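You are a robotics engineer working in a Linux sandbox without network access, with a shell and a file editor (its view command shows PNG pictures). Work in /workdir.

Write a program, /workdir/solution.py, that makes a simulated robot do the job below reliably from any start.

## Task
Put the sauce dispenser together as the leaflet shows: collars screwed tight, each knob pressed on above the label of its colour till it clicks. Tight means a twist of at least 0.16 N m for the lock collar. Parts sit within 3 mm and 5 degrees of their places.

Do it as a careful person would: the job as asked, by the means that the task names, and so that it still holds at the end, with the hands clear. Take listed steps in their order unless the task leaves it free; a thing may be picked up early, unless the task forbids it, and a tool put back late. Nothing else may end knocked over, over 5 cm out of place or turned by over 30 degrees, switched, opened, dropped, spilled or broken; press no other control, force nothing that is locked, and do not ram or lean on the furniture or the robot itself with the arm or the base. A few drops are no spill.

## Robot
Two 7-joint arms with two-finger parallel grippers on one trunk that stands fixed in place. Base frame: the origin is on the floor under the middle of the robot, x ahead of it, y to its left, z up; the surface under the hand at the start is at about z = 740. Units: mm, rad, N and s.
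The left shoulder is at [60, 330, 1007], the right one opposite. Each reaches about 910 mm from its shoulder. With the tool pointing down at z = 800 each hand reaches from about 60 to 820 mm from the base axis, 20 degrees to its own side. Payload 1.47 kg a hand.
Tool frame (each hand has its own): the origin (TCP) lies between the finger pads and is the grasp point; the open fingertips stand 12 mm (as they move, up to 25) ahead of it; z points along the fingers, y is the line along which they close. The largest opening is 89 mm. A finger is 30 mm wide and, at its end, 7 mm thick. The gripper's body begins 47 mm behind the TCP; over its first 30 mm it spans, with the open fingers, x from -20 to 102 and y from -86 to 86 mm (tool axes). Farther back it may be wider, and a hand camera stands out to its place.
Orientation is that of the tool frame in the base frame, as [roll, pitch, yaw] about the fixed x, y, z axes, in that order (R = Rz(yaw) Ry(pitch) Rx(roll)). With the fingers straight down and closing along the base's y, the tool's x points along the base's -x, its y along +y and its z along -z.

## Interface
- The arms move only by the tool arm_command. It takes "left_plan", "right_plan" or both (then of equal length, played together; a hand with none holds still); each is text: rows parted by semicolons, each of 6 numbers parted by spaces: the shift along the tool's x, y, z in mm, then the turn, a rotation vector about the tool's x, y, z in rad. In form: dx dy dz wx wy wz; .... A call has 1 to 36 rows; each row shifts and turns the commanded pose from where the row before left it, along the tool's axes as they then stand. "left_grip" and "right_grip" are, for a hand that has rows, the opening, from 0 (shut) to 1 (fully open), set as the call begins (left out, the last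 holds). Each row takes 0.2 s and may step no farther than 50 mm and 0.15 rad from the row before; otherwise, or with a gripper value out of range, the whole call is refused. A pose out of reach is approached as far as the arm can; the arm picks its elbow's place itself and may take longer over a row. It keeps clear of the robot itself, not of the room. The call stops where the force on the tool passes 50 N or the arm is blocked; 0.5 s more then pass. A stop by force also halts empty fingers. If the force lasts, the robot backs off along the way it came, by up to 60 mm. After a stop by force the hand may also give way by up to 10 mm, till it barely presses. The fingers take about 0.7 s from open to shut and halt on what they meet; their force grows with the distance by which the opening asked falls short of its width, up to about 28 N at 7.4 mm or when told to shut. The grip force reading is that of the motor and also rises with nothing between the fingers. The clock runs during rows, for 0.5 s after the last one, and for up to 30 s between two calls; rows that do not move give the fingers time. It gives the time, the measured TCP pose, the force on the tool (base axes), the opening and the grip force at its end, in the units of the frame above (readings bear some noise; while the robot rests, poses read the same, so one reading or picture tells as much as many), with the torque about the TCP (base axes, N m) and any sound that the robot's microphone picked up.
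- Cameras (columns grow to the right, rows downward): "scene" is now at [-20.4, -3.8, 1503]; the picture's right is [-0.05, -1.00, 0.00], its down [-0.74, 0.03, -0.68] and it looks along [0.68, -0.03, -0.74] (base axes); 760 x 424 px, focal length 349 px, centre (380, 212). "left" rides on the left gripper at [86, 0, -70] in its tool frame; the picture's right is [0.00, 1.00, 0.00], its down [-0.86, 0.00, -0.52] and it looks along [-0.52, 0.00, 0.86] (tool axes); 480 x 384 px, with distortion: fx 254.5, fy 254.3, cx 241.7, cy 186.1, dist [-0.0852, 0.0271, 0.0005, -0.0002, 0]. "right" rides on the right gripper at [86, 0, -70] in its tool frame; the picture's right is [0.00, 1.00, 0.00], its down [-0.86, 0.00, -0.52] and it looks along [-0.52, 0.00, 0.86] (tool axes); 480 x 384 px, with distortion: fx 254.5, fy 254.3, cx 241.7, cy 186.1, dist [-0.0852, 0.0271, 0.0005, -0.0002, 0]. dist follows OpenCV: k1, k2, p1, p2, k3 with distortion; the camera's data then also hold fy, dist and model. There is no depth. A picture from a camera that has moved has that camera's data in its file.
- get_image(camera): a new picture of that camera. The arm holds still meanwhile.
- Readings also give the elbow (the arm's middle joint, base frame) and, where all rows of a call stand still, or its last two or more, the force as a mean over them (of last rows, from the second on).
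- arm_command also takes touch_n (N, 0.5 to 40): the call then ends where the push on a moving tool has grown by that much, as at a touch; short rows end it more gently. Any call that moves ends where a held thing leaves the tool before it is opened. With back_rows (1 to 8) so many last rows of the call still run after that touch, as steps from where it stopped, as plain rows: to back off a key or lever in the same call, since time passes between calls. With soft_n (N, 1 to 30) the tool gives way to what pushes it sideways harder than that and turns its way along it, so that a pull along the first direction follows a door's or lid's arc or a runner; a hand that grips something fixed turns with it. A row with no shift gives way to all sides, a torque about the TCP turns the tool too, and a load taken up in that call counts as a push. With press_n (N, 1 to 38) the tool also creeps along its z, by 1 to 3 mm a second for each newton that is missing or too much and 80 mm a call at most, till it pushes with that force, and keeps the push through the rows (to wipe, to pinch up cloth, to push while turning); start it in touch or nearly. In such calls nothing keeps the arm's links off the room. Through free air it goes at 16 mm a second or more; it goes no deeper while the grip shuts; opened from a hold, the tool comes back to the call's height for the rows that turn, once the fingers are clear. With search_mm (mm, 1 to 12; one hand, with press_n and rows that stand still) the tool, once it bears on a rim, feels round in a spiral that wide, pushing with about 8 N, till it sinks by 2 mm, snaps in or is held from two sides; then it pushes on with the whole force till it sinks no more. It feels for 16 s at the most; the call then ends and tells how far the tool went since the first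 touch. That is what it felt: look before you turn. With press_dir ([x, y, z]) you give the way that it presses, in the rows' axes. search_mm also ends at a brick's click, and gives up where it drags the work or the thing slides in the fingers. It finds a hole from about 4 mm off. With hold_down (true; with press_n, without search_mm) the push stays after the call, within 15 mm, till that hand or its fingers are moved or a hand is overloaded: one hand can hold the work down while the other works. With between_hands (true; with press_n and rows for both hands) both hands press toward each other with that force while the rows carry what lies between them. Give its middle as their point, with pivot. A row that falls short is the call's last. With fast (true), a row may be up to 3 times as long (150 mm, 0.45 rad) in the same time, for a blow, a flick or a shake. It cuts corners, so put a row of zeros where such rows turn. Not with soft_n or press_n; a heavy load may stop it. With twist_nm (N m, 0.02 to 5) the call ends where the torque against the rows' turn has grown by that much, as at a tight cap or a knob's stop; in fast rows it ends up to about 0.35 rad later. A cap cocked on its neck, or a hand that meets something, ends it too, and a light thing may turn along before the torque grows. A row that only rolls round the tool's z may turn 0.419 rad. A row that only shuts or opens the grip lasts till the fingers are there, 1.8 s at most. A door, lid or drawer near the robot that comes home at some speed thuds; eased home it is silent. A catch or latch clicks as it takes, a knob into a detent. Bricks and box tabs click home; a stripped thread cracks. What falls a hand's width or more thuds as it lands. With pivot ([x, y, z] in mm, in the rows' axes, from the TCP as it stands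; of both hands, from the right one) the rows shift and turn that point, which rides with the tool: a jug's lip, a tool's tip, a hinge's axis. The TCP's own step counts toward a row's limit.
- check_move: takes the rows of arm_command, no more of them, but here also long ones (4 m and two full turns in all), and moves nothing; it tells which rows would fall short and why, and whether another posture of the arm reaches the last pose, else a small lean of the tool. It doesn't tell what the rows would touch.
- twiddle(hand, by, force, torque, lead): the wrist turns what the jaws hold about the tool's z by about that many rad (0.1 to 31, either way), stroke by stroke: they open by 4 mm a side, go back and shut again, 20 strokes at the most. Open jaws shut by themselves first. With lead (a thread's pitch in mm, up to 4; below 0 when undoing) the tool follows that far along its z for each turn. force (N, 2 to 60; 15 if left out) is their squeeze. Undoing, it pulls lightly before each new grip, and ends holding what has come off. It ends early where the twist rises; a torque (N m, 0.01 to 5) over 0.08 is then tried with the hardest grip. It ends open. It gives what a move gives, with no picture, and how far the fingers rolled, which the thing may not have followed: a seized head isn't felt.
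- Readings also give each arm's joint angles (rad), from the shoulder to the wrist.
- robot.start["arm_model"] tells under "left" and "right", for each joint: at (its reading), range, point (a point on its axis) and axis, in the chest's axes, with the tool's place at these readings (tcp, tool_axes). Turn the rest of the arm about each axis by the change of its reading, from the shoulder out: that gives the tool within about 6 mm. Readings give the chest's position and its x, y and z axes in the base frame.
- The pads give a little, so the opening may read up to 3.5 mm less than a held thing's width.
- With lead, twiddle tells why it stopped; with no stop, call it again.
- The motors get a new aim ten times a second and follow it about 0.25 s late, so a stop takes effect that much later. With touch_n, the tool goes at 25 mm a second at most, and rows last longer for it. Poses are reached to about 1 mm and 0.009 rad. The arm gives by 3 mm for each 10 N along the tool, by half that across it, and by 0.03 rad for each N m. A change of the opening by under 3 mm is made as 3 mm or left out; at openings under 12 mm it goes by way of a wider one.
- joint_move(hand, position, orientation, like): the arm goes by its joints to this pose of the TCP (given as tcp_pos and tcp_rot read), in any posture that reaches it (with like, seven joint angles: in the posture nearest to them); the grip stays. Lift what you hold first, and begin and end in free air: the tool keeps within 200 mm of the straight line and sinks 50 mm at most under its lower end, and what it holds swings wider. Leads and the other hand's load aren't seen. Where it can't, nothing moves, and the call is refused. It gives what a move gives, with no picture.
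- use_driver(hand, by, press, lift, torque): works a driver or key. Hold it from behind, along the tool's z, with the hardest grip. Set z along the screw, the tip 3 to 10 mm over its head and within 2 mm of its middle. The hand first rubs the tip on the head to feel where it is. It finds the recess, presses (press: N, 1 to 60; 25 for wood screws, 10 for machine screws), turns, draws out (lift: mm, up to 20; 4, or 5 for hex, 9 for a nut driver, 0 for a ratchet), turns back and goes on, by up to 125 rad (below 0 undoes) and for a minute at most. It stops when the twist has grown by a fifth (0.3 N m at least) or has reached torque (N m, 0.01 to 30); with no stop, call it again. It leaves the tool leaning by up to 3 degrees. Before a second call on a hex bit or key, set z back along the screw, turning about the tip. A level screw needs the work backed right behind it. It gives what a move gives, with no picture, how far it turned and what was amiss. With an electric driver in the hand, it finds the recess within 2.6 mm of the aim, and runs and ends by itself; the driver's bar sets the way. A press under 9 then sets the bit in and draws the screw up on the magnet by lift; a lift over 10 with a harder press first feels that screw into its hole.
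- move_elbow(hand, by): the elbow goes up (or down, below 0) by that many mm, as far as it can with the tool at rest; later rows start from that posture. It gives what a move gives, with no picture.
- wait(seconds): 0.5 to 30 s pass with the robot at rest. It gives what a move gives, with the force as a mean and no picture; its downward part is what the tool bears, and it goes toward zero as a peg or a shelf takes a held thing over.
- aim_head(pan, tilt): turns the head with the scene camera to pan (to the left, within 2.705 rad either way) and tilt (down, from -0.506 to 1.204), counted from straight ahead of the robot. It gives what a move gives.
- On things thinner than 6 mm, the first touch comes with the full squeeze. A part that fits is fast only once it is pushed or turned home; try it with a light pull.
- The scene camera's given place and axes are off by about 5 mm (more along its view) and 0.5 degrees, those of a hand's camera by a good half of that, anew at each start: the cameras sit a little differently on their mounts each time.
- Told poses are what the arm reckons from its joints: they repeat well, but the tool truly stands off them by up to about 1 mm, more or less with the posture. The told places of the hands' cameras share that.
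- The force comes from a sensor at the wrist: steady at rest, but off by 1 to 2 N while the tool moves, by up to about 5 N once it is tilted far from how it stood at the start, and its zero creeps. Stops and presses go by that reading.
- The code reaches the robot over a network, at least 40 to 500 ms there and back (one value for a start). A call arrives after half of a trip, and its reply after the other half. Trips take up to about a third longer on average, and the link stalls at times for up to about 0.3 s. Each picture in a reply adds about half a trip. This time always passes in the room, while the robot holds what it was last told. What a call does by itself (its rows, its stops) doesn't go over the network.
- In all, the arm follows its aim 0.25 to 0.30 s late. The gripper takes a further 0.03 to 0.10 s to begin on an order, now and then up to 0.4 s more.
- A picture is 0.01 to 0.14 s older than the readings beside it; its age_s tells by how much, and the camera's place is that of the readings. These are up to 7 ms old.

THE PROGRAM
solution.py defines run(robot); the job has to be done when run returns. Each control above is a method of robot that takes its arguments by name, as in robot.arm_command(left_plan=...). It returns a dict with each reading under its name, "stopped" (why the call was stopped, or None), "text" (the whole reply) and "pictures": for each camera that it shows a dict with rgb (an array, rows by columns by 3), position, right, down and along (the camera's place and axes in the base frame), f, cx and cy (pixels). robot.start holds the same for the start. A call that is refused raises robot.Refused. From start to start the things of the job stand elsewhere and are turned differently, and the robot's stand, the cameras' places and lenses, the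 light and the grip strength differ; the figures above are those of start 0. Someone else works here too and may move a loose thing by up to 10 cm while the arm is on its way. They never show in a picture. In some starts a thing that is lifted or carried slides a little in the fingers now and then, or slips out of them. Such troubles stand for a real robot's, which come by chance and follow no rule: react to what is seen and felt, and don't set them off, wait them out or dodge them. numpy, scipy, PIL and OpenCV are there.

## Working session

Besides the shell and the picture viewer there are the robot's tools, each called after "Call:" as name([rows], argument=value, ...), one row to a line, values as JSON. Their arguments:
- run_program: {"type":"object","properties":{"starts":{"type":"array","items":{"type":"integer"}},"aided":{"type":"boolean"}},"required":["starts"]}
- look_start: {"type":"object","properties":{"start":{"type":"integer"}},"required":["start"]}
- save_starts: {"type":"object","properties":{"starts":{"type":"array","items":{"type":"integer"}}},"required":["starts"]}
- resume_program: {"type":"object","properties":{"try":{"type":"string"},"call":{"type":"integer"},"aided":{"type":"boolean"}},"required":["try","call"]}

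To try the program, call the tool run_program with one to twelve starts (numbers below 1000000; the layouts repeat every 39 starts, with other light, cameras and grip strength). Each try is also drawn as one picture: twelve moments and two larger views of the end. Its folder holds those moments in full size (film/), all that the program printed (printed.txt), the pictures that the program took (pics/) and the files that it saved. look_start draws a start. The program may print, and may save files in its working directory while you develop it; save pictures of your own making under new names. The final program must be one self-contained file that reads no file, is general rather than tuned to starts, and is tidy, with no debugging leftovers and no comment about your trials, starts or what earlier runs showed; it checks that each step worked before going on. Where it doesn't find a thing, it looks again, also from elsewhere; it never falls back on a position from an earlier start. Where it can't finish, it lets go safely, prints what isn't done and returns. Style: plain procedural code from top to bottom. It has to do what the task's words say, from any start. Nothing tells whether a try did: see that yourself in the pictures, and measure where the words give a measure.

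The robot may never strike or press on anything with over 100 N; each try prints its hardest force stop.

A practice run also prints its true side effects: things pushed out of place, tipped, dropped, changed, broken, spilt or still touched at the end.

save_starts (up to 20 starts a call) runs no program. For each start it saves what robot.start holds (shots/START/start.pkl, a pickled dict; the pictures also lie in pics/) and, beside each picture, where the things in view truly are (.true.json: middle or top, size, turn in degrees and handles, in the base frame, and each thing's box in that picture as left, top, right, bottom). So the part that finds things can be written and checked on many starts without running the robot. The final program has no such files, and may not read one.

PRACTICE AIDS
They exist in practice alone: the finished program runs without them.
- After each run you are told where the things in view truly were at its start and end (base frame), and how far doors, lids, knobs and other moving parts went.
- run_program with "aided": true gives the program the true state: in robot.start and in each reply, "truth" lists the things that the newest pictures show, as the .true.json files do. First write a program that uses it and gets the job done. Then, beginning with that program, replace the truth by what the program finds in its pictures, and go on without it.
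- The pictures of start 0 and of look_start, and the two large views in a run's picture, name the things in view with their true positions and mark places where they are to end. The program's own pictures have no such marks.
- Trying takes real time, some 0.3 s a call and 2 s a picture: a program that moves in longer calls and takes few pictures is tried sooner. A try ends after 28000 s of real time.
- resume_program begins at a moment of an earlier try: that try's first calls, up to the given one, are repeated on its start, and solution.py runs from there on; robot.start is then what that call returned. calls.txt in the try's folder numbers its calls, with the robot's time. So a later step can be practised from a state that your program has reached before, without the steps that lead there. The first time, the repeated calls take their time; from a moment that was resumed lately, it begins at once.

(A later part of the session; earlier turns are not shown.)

Call:
run_program(starts=[101,107,111,114,115,116,80,84,87,90,92,97], aided=true)

```text
start 101: the program ran to its end; ended at 795 s after 485 calls; force stops 0; side effects: none; picture: runs/028_start101/film.png
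truly, at the start (base frame, mm): sauce dispenser middle [536.0, 80.0, 784.0], turned -170.0 degrees; spout lid middle [661.0, 368.0, 777.0], turned -90.0 degrees; pump barrel middle [710.0, 255.0, 799.0], turned -90.0 degrees; valve ball middle [529.0, 341.0, 752.0], turned 38.0 degrees; pump spring middle [715.0, 201.0, 760.0], turned -124.0 degrees; pump plunger middle [635.0, 255.0, 791.0], turned -90.0 degrees; spout lid middle [661.0, -228.0, 777.0], turned -90.0 degrees; pump barrel middle [710.0, -115.0, 799.0], turned -90.0 degrees; valve ball middle [543.0, -282.0, 752.0], turned 0.0 degrees; pump spring middle [565.0, -110.0, 764.0], turned -90.0 degrees; pump plunger middle [635.0, -115.0, 791.0], turned -90.0 degrees; lock collar middle [401.0, 314.0, 748.0], turned -115.0 degrees; red pump knob middle [515.0, 401.0, 755.0], turned -155.0 degrees; lock collar middle [452.0, -158.0, 748.0], turned 44.0 degrees; yellow pump knob middle [452.0, -240.0, 751.0], turned -18.0 degrees; second pump tray middle [620.0, -185.0, 753.0], turned -90.0 degrees
truly, at the end (base frame, mm): sauce dispenser middle [536.0, 80.0, 784.0], turned -170.0 degrees; spout lid middle [593.0, 104.0, 854.0], turned -171.0 degrees; pump barrel middle [596.0, 90.0, 812.0], turned -81.0 degrees; pump plunger middle [596.0, 90.0, 874.0], turned -112.0 degrees; spout lid middle [474.0, 84.0, 854.0], turned -172.0 degrees; pump barrel middle [477.0, 70.0, 812.0], turned -82.0 degrees; pump plunger middle [477.0, 71.0, 874.0], turned -68.0 degrees; lock collar middle [596.0, 90.0, 864.0], turned -96.0 degrees; red pump knob middle [596.0, 90.0, 924.0], turned 95.0 degrees; lock collar middle [477.0, 70.0, 864.0], turned 90.0 degrees; yellow pump knob middle [477.0, 71.0, 924.0], turned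 9.0 degrees; red napkin middle [573.0, -445.0, 765.0], its own corners [[520.0, -353.0, 746.0], [520.0, -498.0, 747.0], [600.0, -537.0, 789.0], [634.0, -357.0, 746.0]], 35% lying open; cane basket middle [545.0, -428.0, 760.0], turned -90.0 degrees; teal t-shirt middle [708.0, 559.0, 788.0], its own corners (two of the hem, then the upper outer ends) [[716.0, 465.0, 748.0], [689.0, 569.0, 746.0], [837.0, 478.0, 756.0], [648.0, 490.0, 745.0]], the middle of its top edge [740.0, 669.0, 749.0], 12% lying open; laundry basket middle [730.0, 567.0, 782.0], turned -90.0 degrees; first pump tray middle [620.0, 325.0, 753.0], turned -90.0 degrees
yellow pump: the knob is not where it was
The dispenser is assembled.
done 14 of 14, 485 calls, sim 794 s, real 1641 s

start 107: the program ran to its end; ended at 919 s after 479 calls; force stops 0; side effects: none; picture: runs/028_start107/film.png
truly, at the start (base frame, mm): sauce dispenser middle [597.0, -134.0, 784.0], turned -16.0 degrees; spout lid middle [711.0, 168.0, 777.0], turned -90.0 degrees; pump barrel middle [760.0, 55.0, 799.0], turned -90.0 degrees; valve ball middle [495.0, 106.0, 748.0], turned -161.0 degrees; pump spring middle [653.0, 30.0, 764.0], turned -31.0 degrees; pump plunger middle [550.0, 47.0, 791.0], turned 167.0 degrees; spout lid middle [713.0, -414.0, 777.0], turned -91.0 degrees; pump barrel middle [764.0, -301.0, 799.0], turned -91.0 degrees; valve ball middle [588.0, -397.0, 752.0], turned 156.0 degrees; pump spring middle [717.0, -277.0, 764.0], turned 88.0 degrees; pump plunger middle [576.0, -299.0, 791.0], turned 118.0 degrees; lock collar middle [475.0, 230.0, 748.0], turned -141.0 degrees; red pump knob middle [554.0, 139.0, 755.0], turned 25.0 degrees; lock collar middle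 [584.0, -451.0, 752.0], turned 64.0 degrees; yellow pump knob middle [489.0, -397.0, 751.0], turned -120.0 degrees; second pump tray middle [673.0, -370.0, 753.0], turned -91.0 degrees
truly, at the end (base frame, mm): sauce dispenser middle [597.0, -134.0, 784.0], turned -16.0 degrees; spout lid middle [535.0, -131.0, 854.0], turned -18.0 degrees; pump barrel middle [540.0, -118.0, 812.0], turned 162.0 degrees; pump plunger middle [540.0, -118.0, 874.0], turned 148.0 degrees; spout lid middle [651.0, -164.0, 854.0], turned -18.0 degrees; pump barrel middle [655.0, -150.0, 812.0], turned -18.0 degrees; pump plunger middle [656.0, -150.0, 874.0], turned 128.0 degrees; lock collar middle [540.0, -118.0, 864.0], turned 89.0 degrees; red pump knob middle [540.0, -118.0, 924.0], turned -23.0 degrees; lock collar middle [655.0, -150.0, 864.0], turned -126.0 degrees; yellow pump knob middle [656.0, -150.0, 924.0], turned -91.0 degrees; teal t-shirt middle [757.0, 359.0, 788.0], its own corners (two of the hem, then the upper outer ends) [[766.0, 265.0, 748.0], [739.0, 369.0, 746.0], [886.0, 278.0, 756.0], [698.0, 290.0, 745.0]], the middle of its top edge [790.0, 469.0, 749.0], 12% lying open; red napkin middle [623.0, -645.0, 765.0], its own corners [[570.0, -553.0, 746.0], [570.0, -698.0, 747.0], [650.0, -737.0, 789.0], [684.0, -557.0, 746.0]], 35% lying open; cane basket middle [595.0, -628.0, 760.0], turned -90.0 degrees; second pump tray middle [673.0, -370.0, 753.0], turned -91.0 degrees; laundry basket middle [780.0, 367.0, 782.0], turned -90.0 degrees
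red pump: the lid is not where it was
The dispenser is assembled.
done 14 of 14, 479 calls, sim 918 s, real 1689 s

start 111: the program ran to its end; ended at 815 s after 448 calls; force stops 0; side effects: none; picture: runs/028_start111/film.png
truly, at the start (base frame, mm): sauce dispenser middle [690.0, 18.0, 784.0], turned -172.0 degrees; spout lid middle [711.0, 318.0, 777.0], turned -90.0 degrees; pump barrel middle [760.0, 205.0, 799.0], turned -90.0 degrees; valve ball middle [595.0, 425.0, 748.0], turned 119.0 degrees; pump spring middle [824.0, 257.0, 760.0], turned 97.0 degrees; pump plunger middle [547.0, 190.0, 791.0], turned 65.0 degrees; spout lid middle [718.0, -269.0, 777.0], turned -85.0 degrees; pump barrel middle [757.0, -152.0, 799.0], turned -85.0 degrees; valve ball middle [594.0, -224.0, 752.0], turned -22.0 degrees; pump spring middle [633.0, -149.0, 764.0], turned 113.0 degrees; pump plunger middle [682.0, -159.0, 791.0], turned -85.0 degrees; lock collar middle [610.0, 290.0, 752.0], turned -90.0 degrees; red pump knob middle [510.0, 321.0, 751.0], turned 0.0 degrees; lock collar middle [615.0, -250.0, 752.0], turned -85.0 degrees; yellow pump knob middle [559.0, -278.0, 755.0], turned -1.0 degrees; first pump tray middle [670.0, 275.0, 753.0], turned -90.0 degrees
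truly, at the end (base frame, mm): sauce dispenser middle [602.0, 49.0, 784.0], turned -171.0 degrees; spout lid middle [659.0, 74.0, 854.0], turned -172.0 degrees; pump barrel middle [661.0, 60.0, 812.0], turned -172.0 degrees; pump plunger middle [662.0, 59.0, 874.0], turned 12.0 degrees; spout lid middle [541.0, 54.0, 854.0], turned -172.0 degrees; pump barrel middle [543.0, 40.0, 812.0], turned -82.0 degrees; lock collar middle [661.0, 60.0, 864.0], turned -129.0 degrees; red pump knob middle [662.0, 59.0, 924.0], turned -22.0 degrees; lock collar middle [543.0, 40.0, 864.0], turned 52.0 degrees; yellow pump knob middle [544.0, 41.0, 924.0], turned 23.0 degrees; red napkin middle [623.0, -495.0, 765.0], its own corners [[570.0, -403.0, 746.0], [570.0, -548.0, 747.0], [650.0, -587.0, 789.0], [684.0, -407.0, 746.0]], 35% lying open; cane basket middle [595.0, -478.0, 760.0], turned -90.0 degrees; teal t-shirt middle [758.0, 509.0, 788.0], its own corners (two of the hem, then the upper outer ends) [[766.0, 415.0, 748.0], [739.0, 519.0, 746.0], [887.0, 428.0, 756.0], [698.0, 440.0, 745.0]], the middle of its top edge [790.0, 619.0, 749.0], 12% lying open; laundry basket middle [780.0, 517.0, 782.0], turned -90.0 degrees; first pump tray middle [670.0, 275.0, 753.0], turned -90.0 degrees; second pump tray middle [673.0, -230.0, 753.0], turned -85.0 degrees
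The dispenser is assembled.
done 14 of 14, 448 calls, sim 814 s, real 1644 s

start 114: the program ran to its end; ended at 906 s after 490 calls; force stops 0; side effects: none; picture: runs/028_start114/film.png
truly, at the start (base frame, mm): sauce dispenser middle [580.0, 1.0, 784.0], turned -171.0 degrees; spout lid middle [711.0, 318.0, 777.0], turned -90.0 degrees; pump barrel middle [760.0, 205.0, 799.0], turned -90.0 degrees; valve ball middle [476.0, 324.0, 748.0], turned 80.0 degrees; pump spring middle [518.0, 161.0, 760.0], turned -53.0 degrees; pump plunger middle [685.0, 205.0, 791.0], turned -90.0 degrees; spout lid middle [711.0, -278.0, 777.0], turned -90.0 degrees; pump barrel middle [760.0, -165.0, 799.0], turned -90.0 degrees; valve ball middle [556.0, -277.0, 752.0], turned -111.0 degrees; pump spring middle [557.0, -149.0, 764.0], turned 0.0 degrees; pump plunger middle [685.0, -165.0, 791.0], turned -90.0 degrees; lock collar middle [563.0, 464.0, 748.0], turned 54.0 degrees; red pump knob middle [482.0, 274.0, 751.0], turned -91.0 degrees; lock collar middle [610.0, -250.0, 752.0], turned -90.0 degrees; yellow pump knob middle [488.0, -269.0, 751.0], turned -129.0 degrees; red napkin middle [623.0, -495.0, 765.0], its own corners [[570.0, -403.0, 746.0], [570.0, -548.0, 747.0], [650.0, -587.0, 789.0], [684.0, -407.0, 746.0]], 35% lying open
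truly, at the end (base frame, mm): sauce dispenser middle [580.0, 1.0, 784.0], turned -171.0 degrees; spout lid middle [638.0, 26.0, 854.0], turned -171.0 degrees; pump barrel middle [640.0, 13.0, 812.0], turned -171.0 degrees; pump plunger middle [641.0, 13.0, 874.0], turned -111.0 degrees; spout lid middle [518.0, 6.0, 854.0], turned -172.0 degrees; pump barrel middle [521.0, -7.0, 812.0], turned -83.0 degrees; pump plunger middle [521.0, -7.0, 874.0], turned -68.0 degrees; lock collar middle [640.0, 13.0, 864.0], turned 130.0 degrees; red pump knob middle [641.0, 13.0, 924.0], turned -112.0 degrees; lock collar middle [521.0, -7.0, 864.0], turned -60.0 degrees; yellow pump knob middle [521.0, -7.0, 924.0], turned -104.0 degrees; red napkin middle [623.0, -495.0, 765.0], its own corners [[570.0, -403.0, 746.0], [570.0, -548.0, 747.0], [650.0, -587.0, 789.0], [684.0, -407.0, 746.0]], 35% lying open; cane basket middle [595.0, -478.0, 760.0], turned -90.0 degrees; teal t-shirt middle [758.0, 509.0, 788.0], its own corners (two of the hem, then the upper outer ends) [[766.0, 415.0, 748.0], [739.0, 519.0, 746.0], [887.0, 428.0, 756.0], [698.0, 440.0, 745.0]], the middle of its top edge [790.0, 619.0, 749.0], 12% lying open; laundry basket middle [780.0, 517.0, 782.0], turned -90.0 degrees; first pump tray middle [670.0, 275.0, 753.0], turned -90.0 degrees
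yellow pump: the barrel slipped out of the fingers
The dispenser is assembled.
done 14 of 14, 490 calls, sim 906 s, real 1628 s

start 115: the program ran to its end; ended at 1096 s after 704 calls; force stops 0; side effects: none; picture: runs/028_start115/film.png
truly, at the start (base frame, mm): sauce dispenser middle [706.0, -57.0, 784.0], turned 12.0 degrees; spout lid middle [759.0, 212.0, 777.0], turned -91.0 degrees; pump barrel middle [807.0, 99.0, 799.0], turned -91.0 degrees; valve ball middle [649.0, 233.0, 752.0], turned 146.0 degrees; pump spring middle [619.0, 78.0, 764.0], turned 126.0 degrees; pump plunger middle [669.0, 118.0, 791.0], turned 7.0 degrees; spout lid middle [761.0, -378.0, 777.0], turned -90.0 degrees; pump barrel middle [810.0, -265.0, 799.0], turned -90.0 degrees; valve ball middle [615.0, -305.0, 754.0], turned -90.0 degrees; pump spring middle [721.0, -291.0, 764.0], turned 107.0 degrees; pump plunger middle [622.0, -242.0, 791.0], turned 23.0 degrees; lock collar middle [532.0, 241.0, 748.0], turned -92.0 degrees; red pump knob middle [567.0, 367.0, 751.0], turned -48.0 degrees; lock collar middle [609.0, -361.0, 752.0], turned 127.0 degrees; yellow pump knob middle [539.0, -330.0, 751.0], turned -118.0 degrees; cane basket middle [645.0, -578.0, 760.0], turned -90.0 degrees
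truly, at the end (base frame, mm): sauce dispenser middle [605.0, -78.0, 784.0], turned 11.0 degrees; spout lid middle [549.0, -103.0, 854.0], turned 9.0 degrees; pump barrel middle [547.0, -88.0, 812.0], turned -80.0 degrees; pump plunger middle [547.0, -88.0, 874.0], turned -15.0 degrees; spout lid middle [667.0, -80.0, 854.0], turned 9.0 degrees; pump barrel middle [664.0, -67.0, 812.0], turned -80.0 degrees; pump plunger middle [665.0, -67.0, 874.0], turned 35.0 degrees; lock collar middle [547.0, -88.0, 864.0], turned 3.0 degrees; red pump knob middle [547.0, -88.0, 924.0], turned -127.0 degrees; lock collar middle [664.0, -67.0, 864.0], turned -63.0 degrees; yellow pump knob middle [665.0, -67.0, 924.0], turned -91.0 degrees; cane basket middle [645.0, -578.0, 760.0], turned -90.0 degrees; red napkin middle [673.0, -595.0, 765.0], its own corners [[620.0, -503.0, 746.0], [620.0, -648.0, 747.0], [700.0, -688.0, 789.0], [734.0, -507.0, 746.0]], 35% lying open; teal t-shirt middle [808.0, 409.0, 788.0], its own corners (two of the hem, then the upper outer ends) [[816.0, 315.0, 748.0], [789.0, 419.0, 746.0], [937.0, 328.0, 756.0], [748.0, 340.0, 745.0]], the middle of its top edge [840.0, 519.0, 749.0], 12% lying open; second pump tray middle [720.0, -335.0, 753.0], turned -90.0 degrees; laundry basket middle [830.0, 417.0, 782.0], turned -90.0 degrees
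red pump: the lid slipped out of the fingers
red pump: the lid slipped out of the fingers
red pump: the lid does not go in
red pump: the lid is not seen in its place
The dispenser is assembled.
done 14 of 14, 704 calls, sim 1096 s, real 1930 s

start 116: the program ran to its end; ended at 755 s after 471 calls; force stops 0; side effects: none; picture: runs/028_start116/film.png
truly, at the start (base frame, mm): sauce dispenser middle [572.0, -48.0, 784.0], turned 1.0 degrees; spout lid middle [661.0, 268.0, 777.0], turned -90.0 degrees; pump barrel middle [710.0, 155.0, 799.0], turned -90.0 degrees; valve ball middle [538.0, 384.0, 748.0], turned 92.0 degrees; pump spring middle [565.0, 150.0, 764.0], turned -90.0 degrees; pump plunger middle [635.0, 155.0, 791.0], turned -90.0 degrees; spout lid middle [661.0, -328.0, 777.0], turned -90.0 degrees; pump barrel middle [710.0, -215.0, 799.0], turned -90.0 degrees; valve ball middle [507.0, -384.0, 752.0], turned -159.0 degrees; pump spring middle [588.0, -205.0, 764.0], turned 95.0 degrees; pump plunger middle [638.0, -159.0, 787.0], turned 110.0 degrees; lock collar middle [431.0, 309.0, 748.0], turned 74.0 degrees; red pump knob middle [436.0, 215.0, 751.0], turned -4.0 degrees; lock collar middle [439.0, -318.0, 748.0], turned -94.0 degrees; yellow pump knob middle [446.0, -378.0, 751.0], turned -91.0 degrees; first pump tray middle [620.0, 225.0, 753.0], turned -90.0 degrees
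truly, at the end (base frame, mm): sauce dispenser middle [572.0, -48.0, 784.0], turned 1.0 degrees; spout lid middle [513.0, -63.0, 854.0], turned 0.0 degrees; pump barrel middle [513.0, -49.0, 812.0], turned -90.0 degrees; pump plunger middle [514.0, -49.0, 874.0], turned -119.0 degrees; spout lid middle [632.0, -61.0, 854.0], turned 0.0 degrees; pump barrel middle [632.0, -47.0, 812.0], turned -91.0 degrees; pump plunger middle [632.0, -46.0, 874.0], turned -71.0 degrees; lock collar middle [513.0, -49.0, 864.0], turned -113.0 degrees; red pump knob middle [514.0, -49.0, 924.0], turned -35.0 degrees; lock collar middle [632.0, -47.0, 864.0], turned -101.0 degrees; yellow pump knob middle [632.0, -46.0, 924.0], turned -60.0 degrees; teal t-shirt middle [708.0, 459.0, 788.0], its own corners (two of the hem, then the upper outer ends) [[716.0, 365.0, 748.0], [689.0, 469.0, 746.0], [837.0, 378.0, 756.0], [648.0, 390.0, 745.0]], the middle of its top edge [740.0, 569.0, 749.0], 12% lying open; red napkin middle [573.0, -545.0, 765.0], its own corners [[520.0, -453.0, 746.0], [520.0, -598.0, 747.0], [600.0, -637.0, 789.0], [634.0, -457.0, 746.0]], 35% lying open; cane basket middle [545.0, -528.0, 760.0], turned -90.0 degrees; laundry basket middle [730.0, 467.0, 782.0], turned -90.0 degrees; second pump tray middle [620.0, -285.0, 753.0], turned -90.0 degrees
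yellow pump: the arm did not get where it was sent: out of reach
The dispenser is assembled.
done 14 of 14, 471 calls, sim 755 s, real 1522 s

start 80: the program ran to its end; ended at 701 s after 471 calls; force stops 0; side effects: none; picture: runs/028_start80/film.png
truly, at the start (base frame, mm): sauce dispenser middle [554.0, -80.0, 784.0], turned -94.0 degrees; spout lid middle [661.0, 218.0, 777.0], turned -90.0 degrees; pump barrel middle [710.0, 105.0, 799.0], turned -90.0 degrees; valve ball middle [412.0, 222.0, 748.0], turned -103.0 degrees; pump spring middle [510.0, 113.0, 764.0], turned -116.0 degrees; pump plunger middle [600.0, 125.0, 791.0], turned -88.0 degrees; spout lid middle [661.0, -378.0, 777.0], turned -90.0 degrees; pump barrel middle [710.0, -265.0, 799.0], turned -90.0 degrees; valve ball middle [508.0, -420.0, 752.0], turned -47.0 degrees; pump spring middle [546.0, -253.0, 764.0], turned 100.0 degrees; pump plunger middle [635.0, -265.0, 791.0], turned -90.0 degrees; lock collar middle [519.0, 182.0, 752.0], turned 173.0 degrees; red pump knob middle [516.0, 326.0, 751.0], turned -127.0 degrees; lock collar middle [508.0, -309.0, 752.0], turned 42.0 degrees; yellow pump knob middle [436.0, -361.0, 751.0], turned 76.0 degrees; first pump tray middle [620.0, 175.0, 753.0], turned -90.0 degrees
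truly, at the end (base frame, mm): sauce dispenser middle [554.0, -80.0, 784.0], turned -94.0 degrees; spout lid middle [544.0, -19.0, 854.0], turned -95.0 degrees; pump barrel middle [559.0, -20.0, 812.0], turned -95.0 degrees; pump plunger middle [559.0, -21.0, 874.0], turned -107.0 degrees; spout lid middle [537.0, -138.0, 854.0], turned -94.0 degrees; pump barrel middle [551.0, -139.0, 812.0], turned -4.0 degrees; pump plunger middle [551.0, -139.0, 874.0], turned -85.0 degrees; lock collar middle [559.0, -20.0, 864.0], turned -139.0 degrees; red pump knob middle [559.0, -21.0, 924.0], turned -115.0 degrees; lock collar middle [551.0, -139.0, 864.0], turned -119.0 degrees; yellow pump knob middle [551.0, -139.0, 924.0], turned 99.0 degrees; teal t-shirt middle [708.0, 409.0, 788.0], its own corners (two of the hem, then the upper outer ends) [[716.0, 315.0, 748.0], [689.0, 419.0, 746.0], [837.0, 328.0, 756.0], [648.0, 340.0, 745.0]], the middle of its top edge [740.0, 519.0, 749.0], 12% lying open; red napkin middle [573.0, -595.0, 765.0], its own corners [[520.0, -503.0, 746.0], [520.0, -648.0, 747.0], [600.0, -687.0, 789.0], [634.0, -507.0, 746.0]], 35% lying open; cane basket middle [545.0, -578.0, 760.0], turned -90.0 degrees; laundry basket middle [730.0, 417.0, 782.0], turned -90.0 degrees; second pump tray middle [620.0, -335.0, 753.0], turned -90.0 degrees
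yellow pump: the plunger slipped out of the fingers
The dispenser is assembled.
done 14 of 14, 471 calls, sim 701 s, real 1529 s

start 84: the program ran to its end; ended at 680 s after 455 calls; force stops 0; side effects: none; picture: runs/028_start84/film.png
truly, at the start (base frame, mm): sauce dispenser middle [672.0, 9.0, 784.0], turned -10.0 degrees; spout lid middle [711.0, 318.0, 777.0], turned -90.0 degrees; pump barrel middle [760.0, 205.0, 799.0], turned -90.0 degrees; valve ball middle [544.0, 292.0, 752.0], turned -37.0 degrees; pump spring middle [595.0, 220.0, 764.0], turned -72.0 degrees; pump plunger middle [692.0, 149.0, 787.0], turned 19.0 degrees; spout lid middle [711.0, -278.0, 777.0], turned -90.0 degrees; pump barrel middle [760.0, -165.0, 799.0], turned -90.0 degrees; valve ball middle [517.0, -239.0, 748.0], turned -143.0 degrees; pump spring middle [594.0, -161.0, 764.0], turned 73.0 degrees; pump plunger middle [692.0, -110.0, 787.0], turned 101.0 degrees; lock collar middle [487.0, 247.0, 748.0], turned 19.0 degrees; red pump knob middle [465.0, 318.0, 751.0], turned 176.0 degrees; lock collar middle [610.0, -250.0, 752.0], turned -90.0 degrees; yellow pump knob middle [511.0, -322.0, 751.0], turned -9.0 degrees; first pump tray middle [670.0, 275.0, 753.0], turned -90.0 degrees
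truly, at the end (base frame, mm): sauce dispenser middle [565.0, 18.0, 784.0], turned -9.0 degrees; spout lid middle [504.0, 14.0, 854.0], turned -11.0 degrees; pump barrel middle [507.0, 27.0, 812.0], turned -100.0 degrees; pump plunger middle [507.0, 27.0, 874.0], turned -7.0 degrees; spout lid middle [622.0, -6.0, 854.0], turned -11.0 degrees; pump barrel middle [625.0, 9.0, 812.0], turned -11.0 degrees; pump plunger middle [626.0, 10.0, 874.0], turned 105.0 degrees; lock collar middle [507.0, 27.0, 864.0], turned -11.0 degrees; red pump knob middle [507.0, 27.0, 924.0], turned 152.0 degrees; lock collar middle [625.0, 9.0, 864.0], turned -166.0 degrees; yellow pump knob middle [626.0, 10.0, 924.0], turned 28.0 degrees; red napkin middle [623.0, -495.0, 765.0], its own corners [[570.0, -403.0, 746.0], [570.0, -548.0, 747.0], [650.0, -587.0, 789.0], [684.0, -407.0, 746.0]], 35% lying open; cane basket middle [595.0, -478.0, 760.0], turned -90.0 degrees; teal t-shirt middle [758.0, 509.0, 788.0], its own corners (two of the hem, then the upper outer ends) [[766.0, 415.0, 748.0], [739.0, 519.0, 746.0], [887.0, 428.0, 756.0], [698.0, 440.0, 745.0]], the middle of its top edge [790.0, 619.0, 749.0], 12% lying open; laundry basket middle [780.0, 517.0, 782.0], turned -90.0 degrees; first pump tray middle [670.0, 275.0, 753.0], turned -90.0 degrees
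The dispenser is assembled.
done 14 of 14, 455 calls, sim 680 s, real 1426 s

start 87: the program ran to its end; ended at 701 s after 444 calls; force stops 0; side effects: none; picture: runs/028_start87/film.png
truly, at the start (base frame, mm): sauce dispenser middle [570.0, 21.0, 784.0], turned -93.0 degrees; spout lid middle [661.0, 318.0, 777.0], turned -90.0 degrees; pump barrel middle [509.0, 199.0, 799.0], turned -39.0 degrees; valve ball middle [449.0, 326.0, 748.0], turned 75.0 degrees; pump spring middle [565.0, 200.0, 764.0], turned -90.0 degrees; pump plunger middle [635.0, 205.0, 791.0], turned -90.0 degrees; spout lid middle [661.0, -278.0, 777.0], turned -90.0 degrees; pump barrel middle [674.0, -154.0, 799.0], turned 54.0 degrees; valve ball middle [439.0, -291.0, 748.0], turned -89.0 degrees; pump spring middle [468.0, -179.0, 760.0], turned -87.0 degrees; pump plunger middle [589.0, -158.0, 791.0], turned 77.0 degrees; lock collar middle [560.0, 290.0, 752.0], turned -90.0 degrees; red pump knob middle [458.0, 271.0, 751.0], turned -59.0 degrees; lock collar middle [560.0, -250.0, 752.0], turned -90.0 degrees; yellow pump knob middle [503.0, -321.0, 755.0], turned 53.0 degrees; second pump tray middle [620.0, -235.0, 753.0], turned -90.0 degrees
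truly, at the end (base frame, mm): sauce dispenser middle [570.0, 21.0, 784.0], turned -93.0 degrees; spout lid middle [559.0, 82.0, 854.0], turned -94.0 degrees; pump barrel middle [574.0, 81.0, 812.0], turned -4.0 degrees; pump plunger middle [574.0, 81.0, 874.0], turned -110.0 degrees; spout lid middle [553.0, -37.0, 854.0], turned -93.0 degrees; pump barrel middle [568.0, -38.0, 812.0], turned 87.0 degrees; pump plunger middle [569.0, -37.0, 874.0], turned 88.0 degrees; lock collar middle [574.0, 81.0, 864.0], turned 7.0 degrees; red pump knob middle [574.0, 81.0, 924.0], turned -93.0 degrees; lock collar middle [568.0, -38.0, 864.0], turned 18.0 degrees; yellow pump knob middle [569.0, -37.0, 924.0], turned 5.0 degrees; red napkin middle [573.0, -495.0, 765.0], its own corners [[520.0, -403.0, 746.0], [520.0, -548.0, 747.0], [600.0, -587.0, 789.0], [634.0, -407.0, 746.0]], 35% lying open; teal t-shirt middle [708.0, 509.0, 788.0], its own corners (two of the hem, then the upper outer ends) [[716.0, 415.0, 748.0], [689.0, 519.0, 746.0], [837.0, 428.0, 756.0], [648.0, 440.0, 745.0]], the middle of its top edge [740.0, 619.0, 749.0], 12% lying open; cane basket middle [545.0, -478.0, 760.0], turned -90.0 degrees; laundry basket middle [730.0, 517.0, 782.0], turned -90.0 degrees; first pump tray middle [620.0, 275.0, 753.0], turned -90.0 degrees
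The dispenser is assembled.
done 14 of 14, 444 calls, sim 701 s, real 1527 s

start 90: the program ran to its end; ended at 787 s after 476 calls; force stops 0; side effects: none; picture: runs/028_start90/film.png
truly, at the start (base frame, mm): sauce dispenser middle [620.0, 22.0, 784.0], turned -17.0 degrees; spout lid middle [711.0, 318.0, 777.0], turned -90.0 degrees; pump barrel middle [760.0, 205.0, 799.0], turned -90.0 degrees; valve ball middle [569.0, 283.0, 752.0], turned -7.0 degrees; pump spring middle [705.0, 182.0, 764.0], turned 78.0 degrees; pump plunger middle [659.0, 186.0, 791.0], turned -33.0 degrees; spout lid middle [711.0, -278.0, 777.0], turned -90.0 degrees; pump barrel middle [760.0, -165.0, 799.0], turned -90.0 degrees; valve ball middle [546.0, -258.0, 752.0], turned -141.0 degrees; pump spring middle [550.0, -166.0, 764.0], turned 18.0 degrees; pump plunger middle [653.0, -173.0, 791.0], turned 1.0 degrees; lock collar middle [480.0, 288.0, 748.0], turned 68.0 degrees; red pump knob middle [489.0, 363.0, 751.0], turned 150.0 degrees; lock collar middle [490.0, -318.0, 748.0], turned 16.0 degrees; yellow pump knob middle [485.0, -249.0, 751.0], turned 19.0 degrees; second pump tray middle [670.0, -235.0, 753.0], turned -90.0 degrees
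truly, at the end (base frame, mm): sauce dispenser middle [579.0, 6.0, 784.0], turned -16.0 degrees; spout lid middle [517.0, 9.0, 854.0], turned -17.0 degrees; pump barrel middle [522.0, 23.0, 812.0], turned -107.0 degrees; pump plunger middle [522.0, 23.0, 874.0], turned -50.0 degrees; spout lid middle [632.0, -24.0, 854.0], turned -17.0 degrees; pump barrel middle [636.0, -10.0, 812.0], turned -17.0 degrees; pump plunger middle [637.0, -10.0, 874.0], turned 14.0 degrees; lock collar middle [522.0, 23.0, 864.0], turned 117.0 degrees; red pump knob middle [522.0, 23.0, 924.0], turned 120.0 degrees; lock collar middle [636.0, -10.0, 864.0], turned -162.0 degrees; yellow pump knob middle [637.0, -10.0, 924.0], turned 32.0 degrees; red napkin middle [623.0, -495.0, 765.0], its own corners [[570.0, -403.0, 746.0], [570.0, -548.0, 747.0], [650.0, -587.0, 789.0], [684.0, -407.0, 746.0]], 35% lying open; cane basket middle [595.0, -478.0, 760.0], turned -90.0 degrees; teal t-shirt middle [758.0, 509.0, 788.0], its own corners (two of the hem, then the upper outer ends) [[766.0, 415.0, 748.0], [739.0, 519.0, 746.0], [887.0, 428.0, 756.0], [698.0, 440.0, 745.0]], the middle of its top edge [790.0, 619.0, 749.0], 12% lying open; laundry basket middle [780.0, 517.0, 782.0], turned -90.0 degrees; first pump tray middle [670.0, 275.0, 753.0], turned -90.0 degrees
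The dispenser is assembled.
done 14 of 14, 476 calls, sim 787 s, real 1509 s

start 92: the program ran to its end; ended at 876 s after 477 calls; force stops 0; side effects: none; picture: runs/028_start92/film.png
truly, at the start (base frame, mm): sauce dispenser middle [583.0, -49.0, 784.0], turned 164.0 degrees; spout lid middle [661.0, 268.0, 777.0], turned -90.0 degrees; pump barrel middle [710.0, 155.0, 799.0], turned -90.0 degrees; valve ball middle [428.0, 270.0, 748.0], turned -152.0 degrees; pump spring middle [516.0, 102.0, 760.0], turned -36.0 degrees; pump plunger middle [599.0, 164.0, 791.0], turned -145.0 degrees; spout lid middle [661.0, -328.0, 777.0], turned -90.0 degrees; pump barrel middle [710.0, -215.0, 799.0], turned -90.0 degrees; valve ball middle [470.0, -329.0, 748.0], turned 60.0 degrees; pump spring middle [534.0, -213.0, 764.0], turned -41.0 degrees; pump plunger middle [592.0, -198.0, 791.0], turned 36.0 degrees; lock collar middle [534.0, 310.0, 752.0], turned -7.0 degrees; red pump knob middle [496.0, 412.0, 751.0], turned -19.0 degrees; lock collar middle [560.0, -300.0, 752.0], turned -90.0 degrees; yellow pump knob middle [460.0, -257.0, 751.0], turned 149.0 degrees; first pump tray middle [620.0, 225.0, 753.0], turned -90.0 degrees
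truly, at the end (base frame, mm): sauce dispenser middle [540.0, -33.0, 784.0], turned 163.0 degrees; spout lid middle [602.0, -37.0, 854.0], turned 162.0 degrees; pump barrel middle [598.0, -50.0, 812.0], turned -108.0 degrees; pump plunger middle [598.0, -50.0, 874.0], turned -165.0 degrees; spout lid middle [488.0, -1.0, 854.0], turned 162.0 degrees; pump barrel middle [484.0, -14.0, 812.0], turned -108.0 degrees; pump plunger middle [484.0, -14.0, 874.0], turned 62.0 degrees; lock collar middle [598.0, -50.0, 864.0], turned 16.0 degrees; red pump knob middle [598.0, -50.0, 924.0], turned -109.0 degrees; lock collar middle [484.0, -14.0, 864.0], turned -9.0 degrees; yellow pump knob middle [484.0, -14.0, 924.0], turned -167.0 degrees; teal t-shirt middle [708.0, 459.0, 788.0], its own corners (two of the hem, then the upper outer ends) [[716.0, 365.0, 748.0], [689.0, 469.0, 746.0], [837.0, 378.0, 756.0], [648.0, 390.0, 745.0]], the middle of its top edge [740.0, 569.0, 749.0], 12% lying open; red napkin middle [573.0, -545.0, 765.0], its own corners [[520.0, -453.0, 746.0], [520.0, -598.0, 747.0], [600.0, -637.0, 789.0], [634.0, -457.0, 746.0]], 35% lying open; cane basket middle [545.0, -528.0, 760.0], turned -90.0 degrees; laundry basket middle [730.0, 467.0, 782.0], turned -90.0 degrees; second pump tray middle [620.0, -285.0, 753.0], turned -90.0 degrees
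The dispenser is assembled.
done 14 of 14, 477 calls, sim 876 s, real 1630 s

start 97: the program ran to its end; ended at 722 s after 447 calls; force stops 0; side effects: none; picture: runs/028_start97/film.png
truly, at the start (base frame, mm): sauce dispenser middle [614.0, -29.0, 784.0], turned 99.0 degrees; spout lid middle [661.0, 268.0, 777.0], turned -90.0 degrees; pump barrel middle [710.0, 155.0, 799.0], turned -90.0 degrees; valve ball middle [407.0, 298.0, 748.0], turned 77.0 degrees; pump spring middle [508.0, 134.0, 764.0], turned -176.0 degrees; pump plunger middle [571.0, 144.0, 791.0], turned -98.0 degrees; spout lid middle [661.0, -328.0, 777.0], turned -90.0 degrees; pump barrel middle [710.0, -215.0, 799.0], turned -90.0 degrees; valve ball middle [550.0, -255.0, 752.0], turned -23.0 degrees; pump spring middle [591.0, -194.0, 764.0], turned -111.0 degrees; pump plunger middle [635.0, -215.0, 791.0], turned -90.0 degrees; lock collar middle [472.0, 383.0, 748.0], turned -48.0 degrees; red pump knob middle [527.0, 255.0, 755.0], turned 37.0 degrees; lock collar middle [560.0, -300.0, 752.0], turned -90.0 degrees; yellow pump knob middle [505.0, -317.0, 755.0], turned 13.0 degrees; first pump tray middle [620.0, 225.0, 753.0], turned -90.0 degrees
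truly, at the end (base frame, mm): sauce dispenser middle [550.0, -26.0, 784.0], turned 99.0 degrees; spout lid middle [574.0, -84.0, 854.0], turned 97.0 degrees; pump barrel middle [560.0, -86.0, 812.0], turned -83.0 degrees; pump plunger middle [560.0, -86.0, 874.0], turned -121.0 degrees; spout lid middle [555.0, 35.0, 854.0], turned 97.0 degrees; pump barrel middle [543.0, 33.0, 812.0], turned -83.0 degrees; pump plunger middle [543.0, 33.0, 874.0], turned -70.0 degrees; lock collar middle [560.0, -86.0, 864.0], turned 162.0 degrees; red pump knob middle [560.0, -86.0, 924.0], turned 2.0 degrees; lock collar middle [543.0, 33.0, 864.0], turned 34.0 degrees; yellow pump knob middle [543.0, 33.0, 924.0], turned 52.0 degrees; teal t-shirt middle [708.0, 459.0, 788.0], its own corners (two of the hem, then the upper outer ends) [[716.0, 365.0, 748.0], [689.0, 469.0, 746.0], [837.0, 378.0, 756.0], [648.0, 390.0, 745.0]], the middle of its top edge [740.0, 569.0, 749.0], 12% lying open; red napkin middle [573.0, -545.0, 765.0], its own corners [[520.0, -453.0, 746.0], [520.0, -598.0, 747.0], [600.0, -637.0, 789.0], [634.0, -457.0, 746.0]], 35% lying open; cane basket middle [545.0, -528.0, 760.0], turned -90.0 degrees; laundry basket middle [730.0, 467.0, 782.0], turned -90.0 degrees; second pump tray middle [620.0, -285.0, 753.0], turned -90.0 degrees
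The dispenser is assembled.
done 14 of 14, 447 calls, sim 722 s, real 1471 s
```

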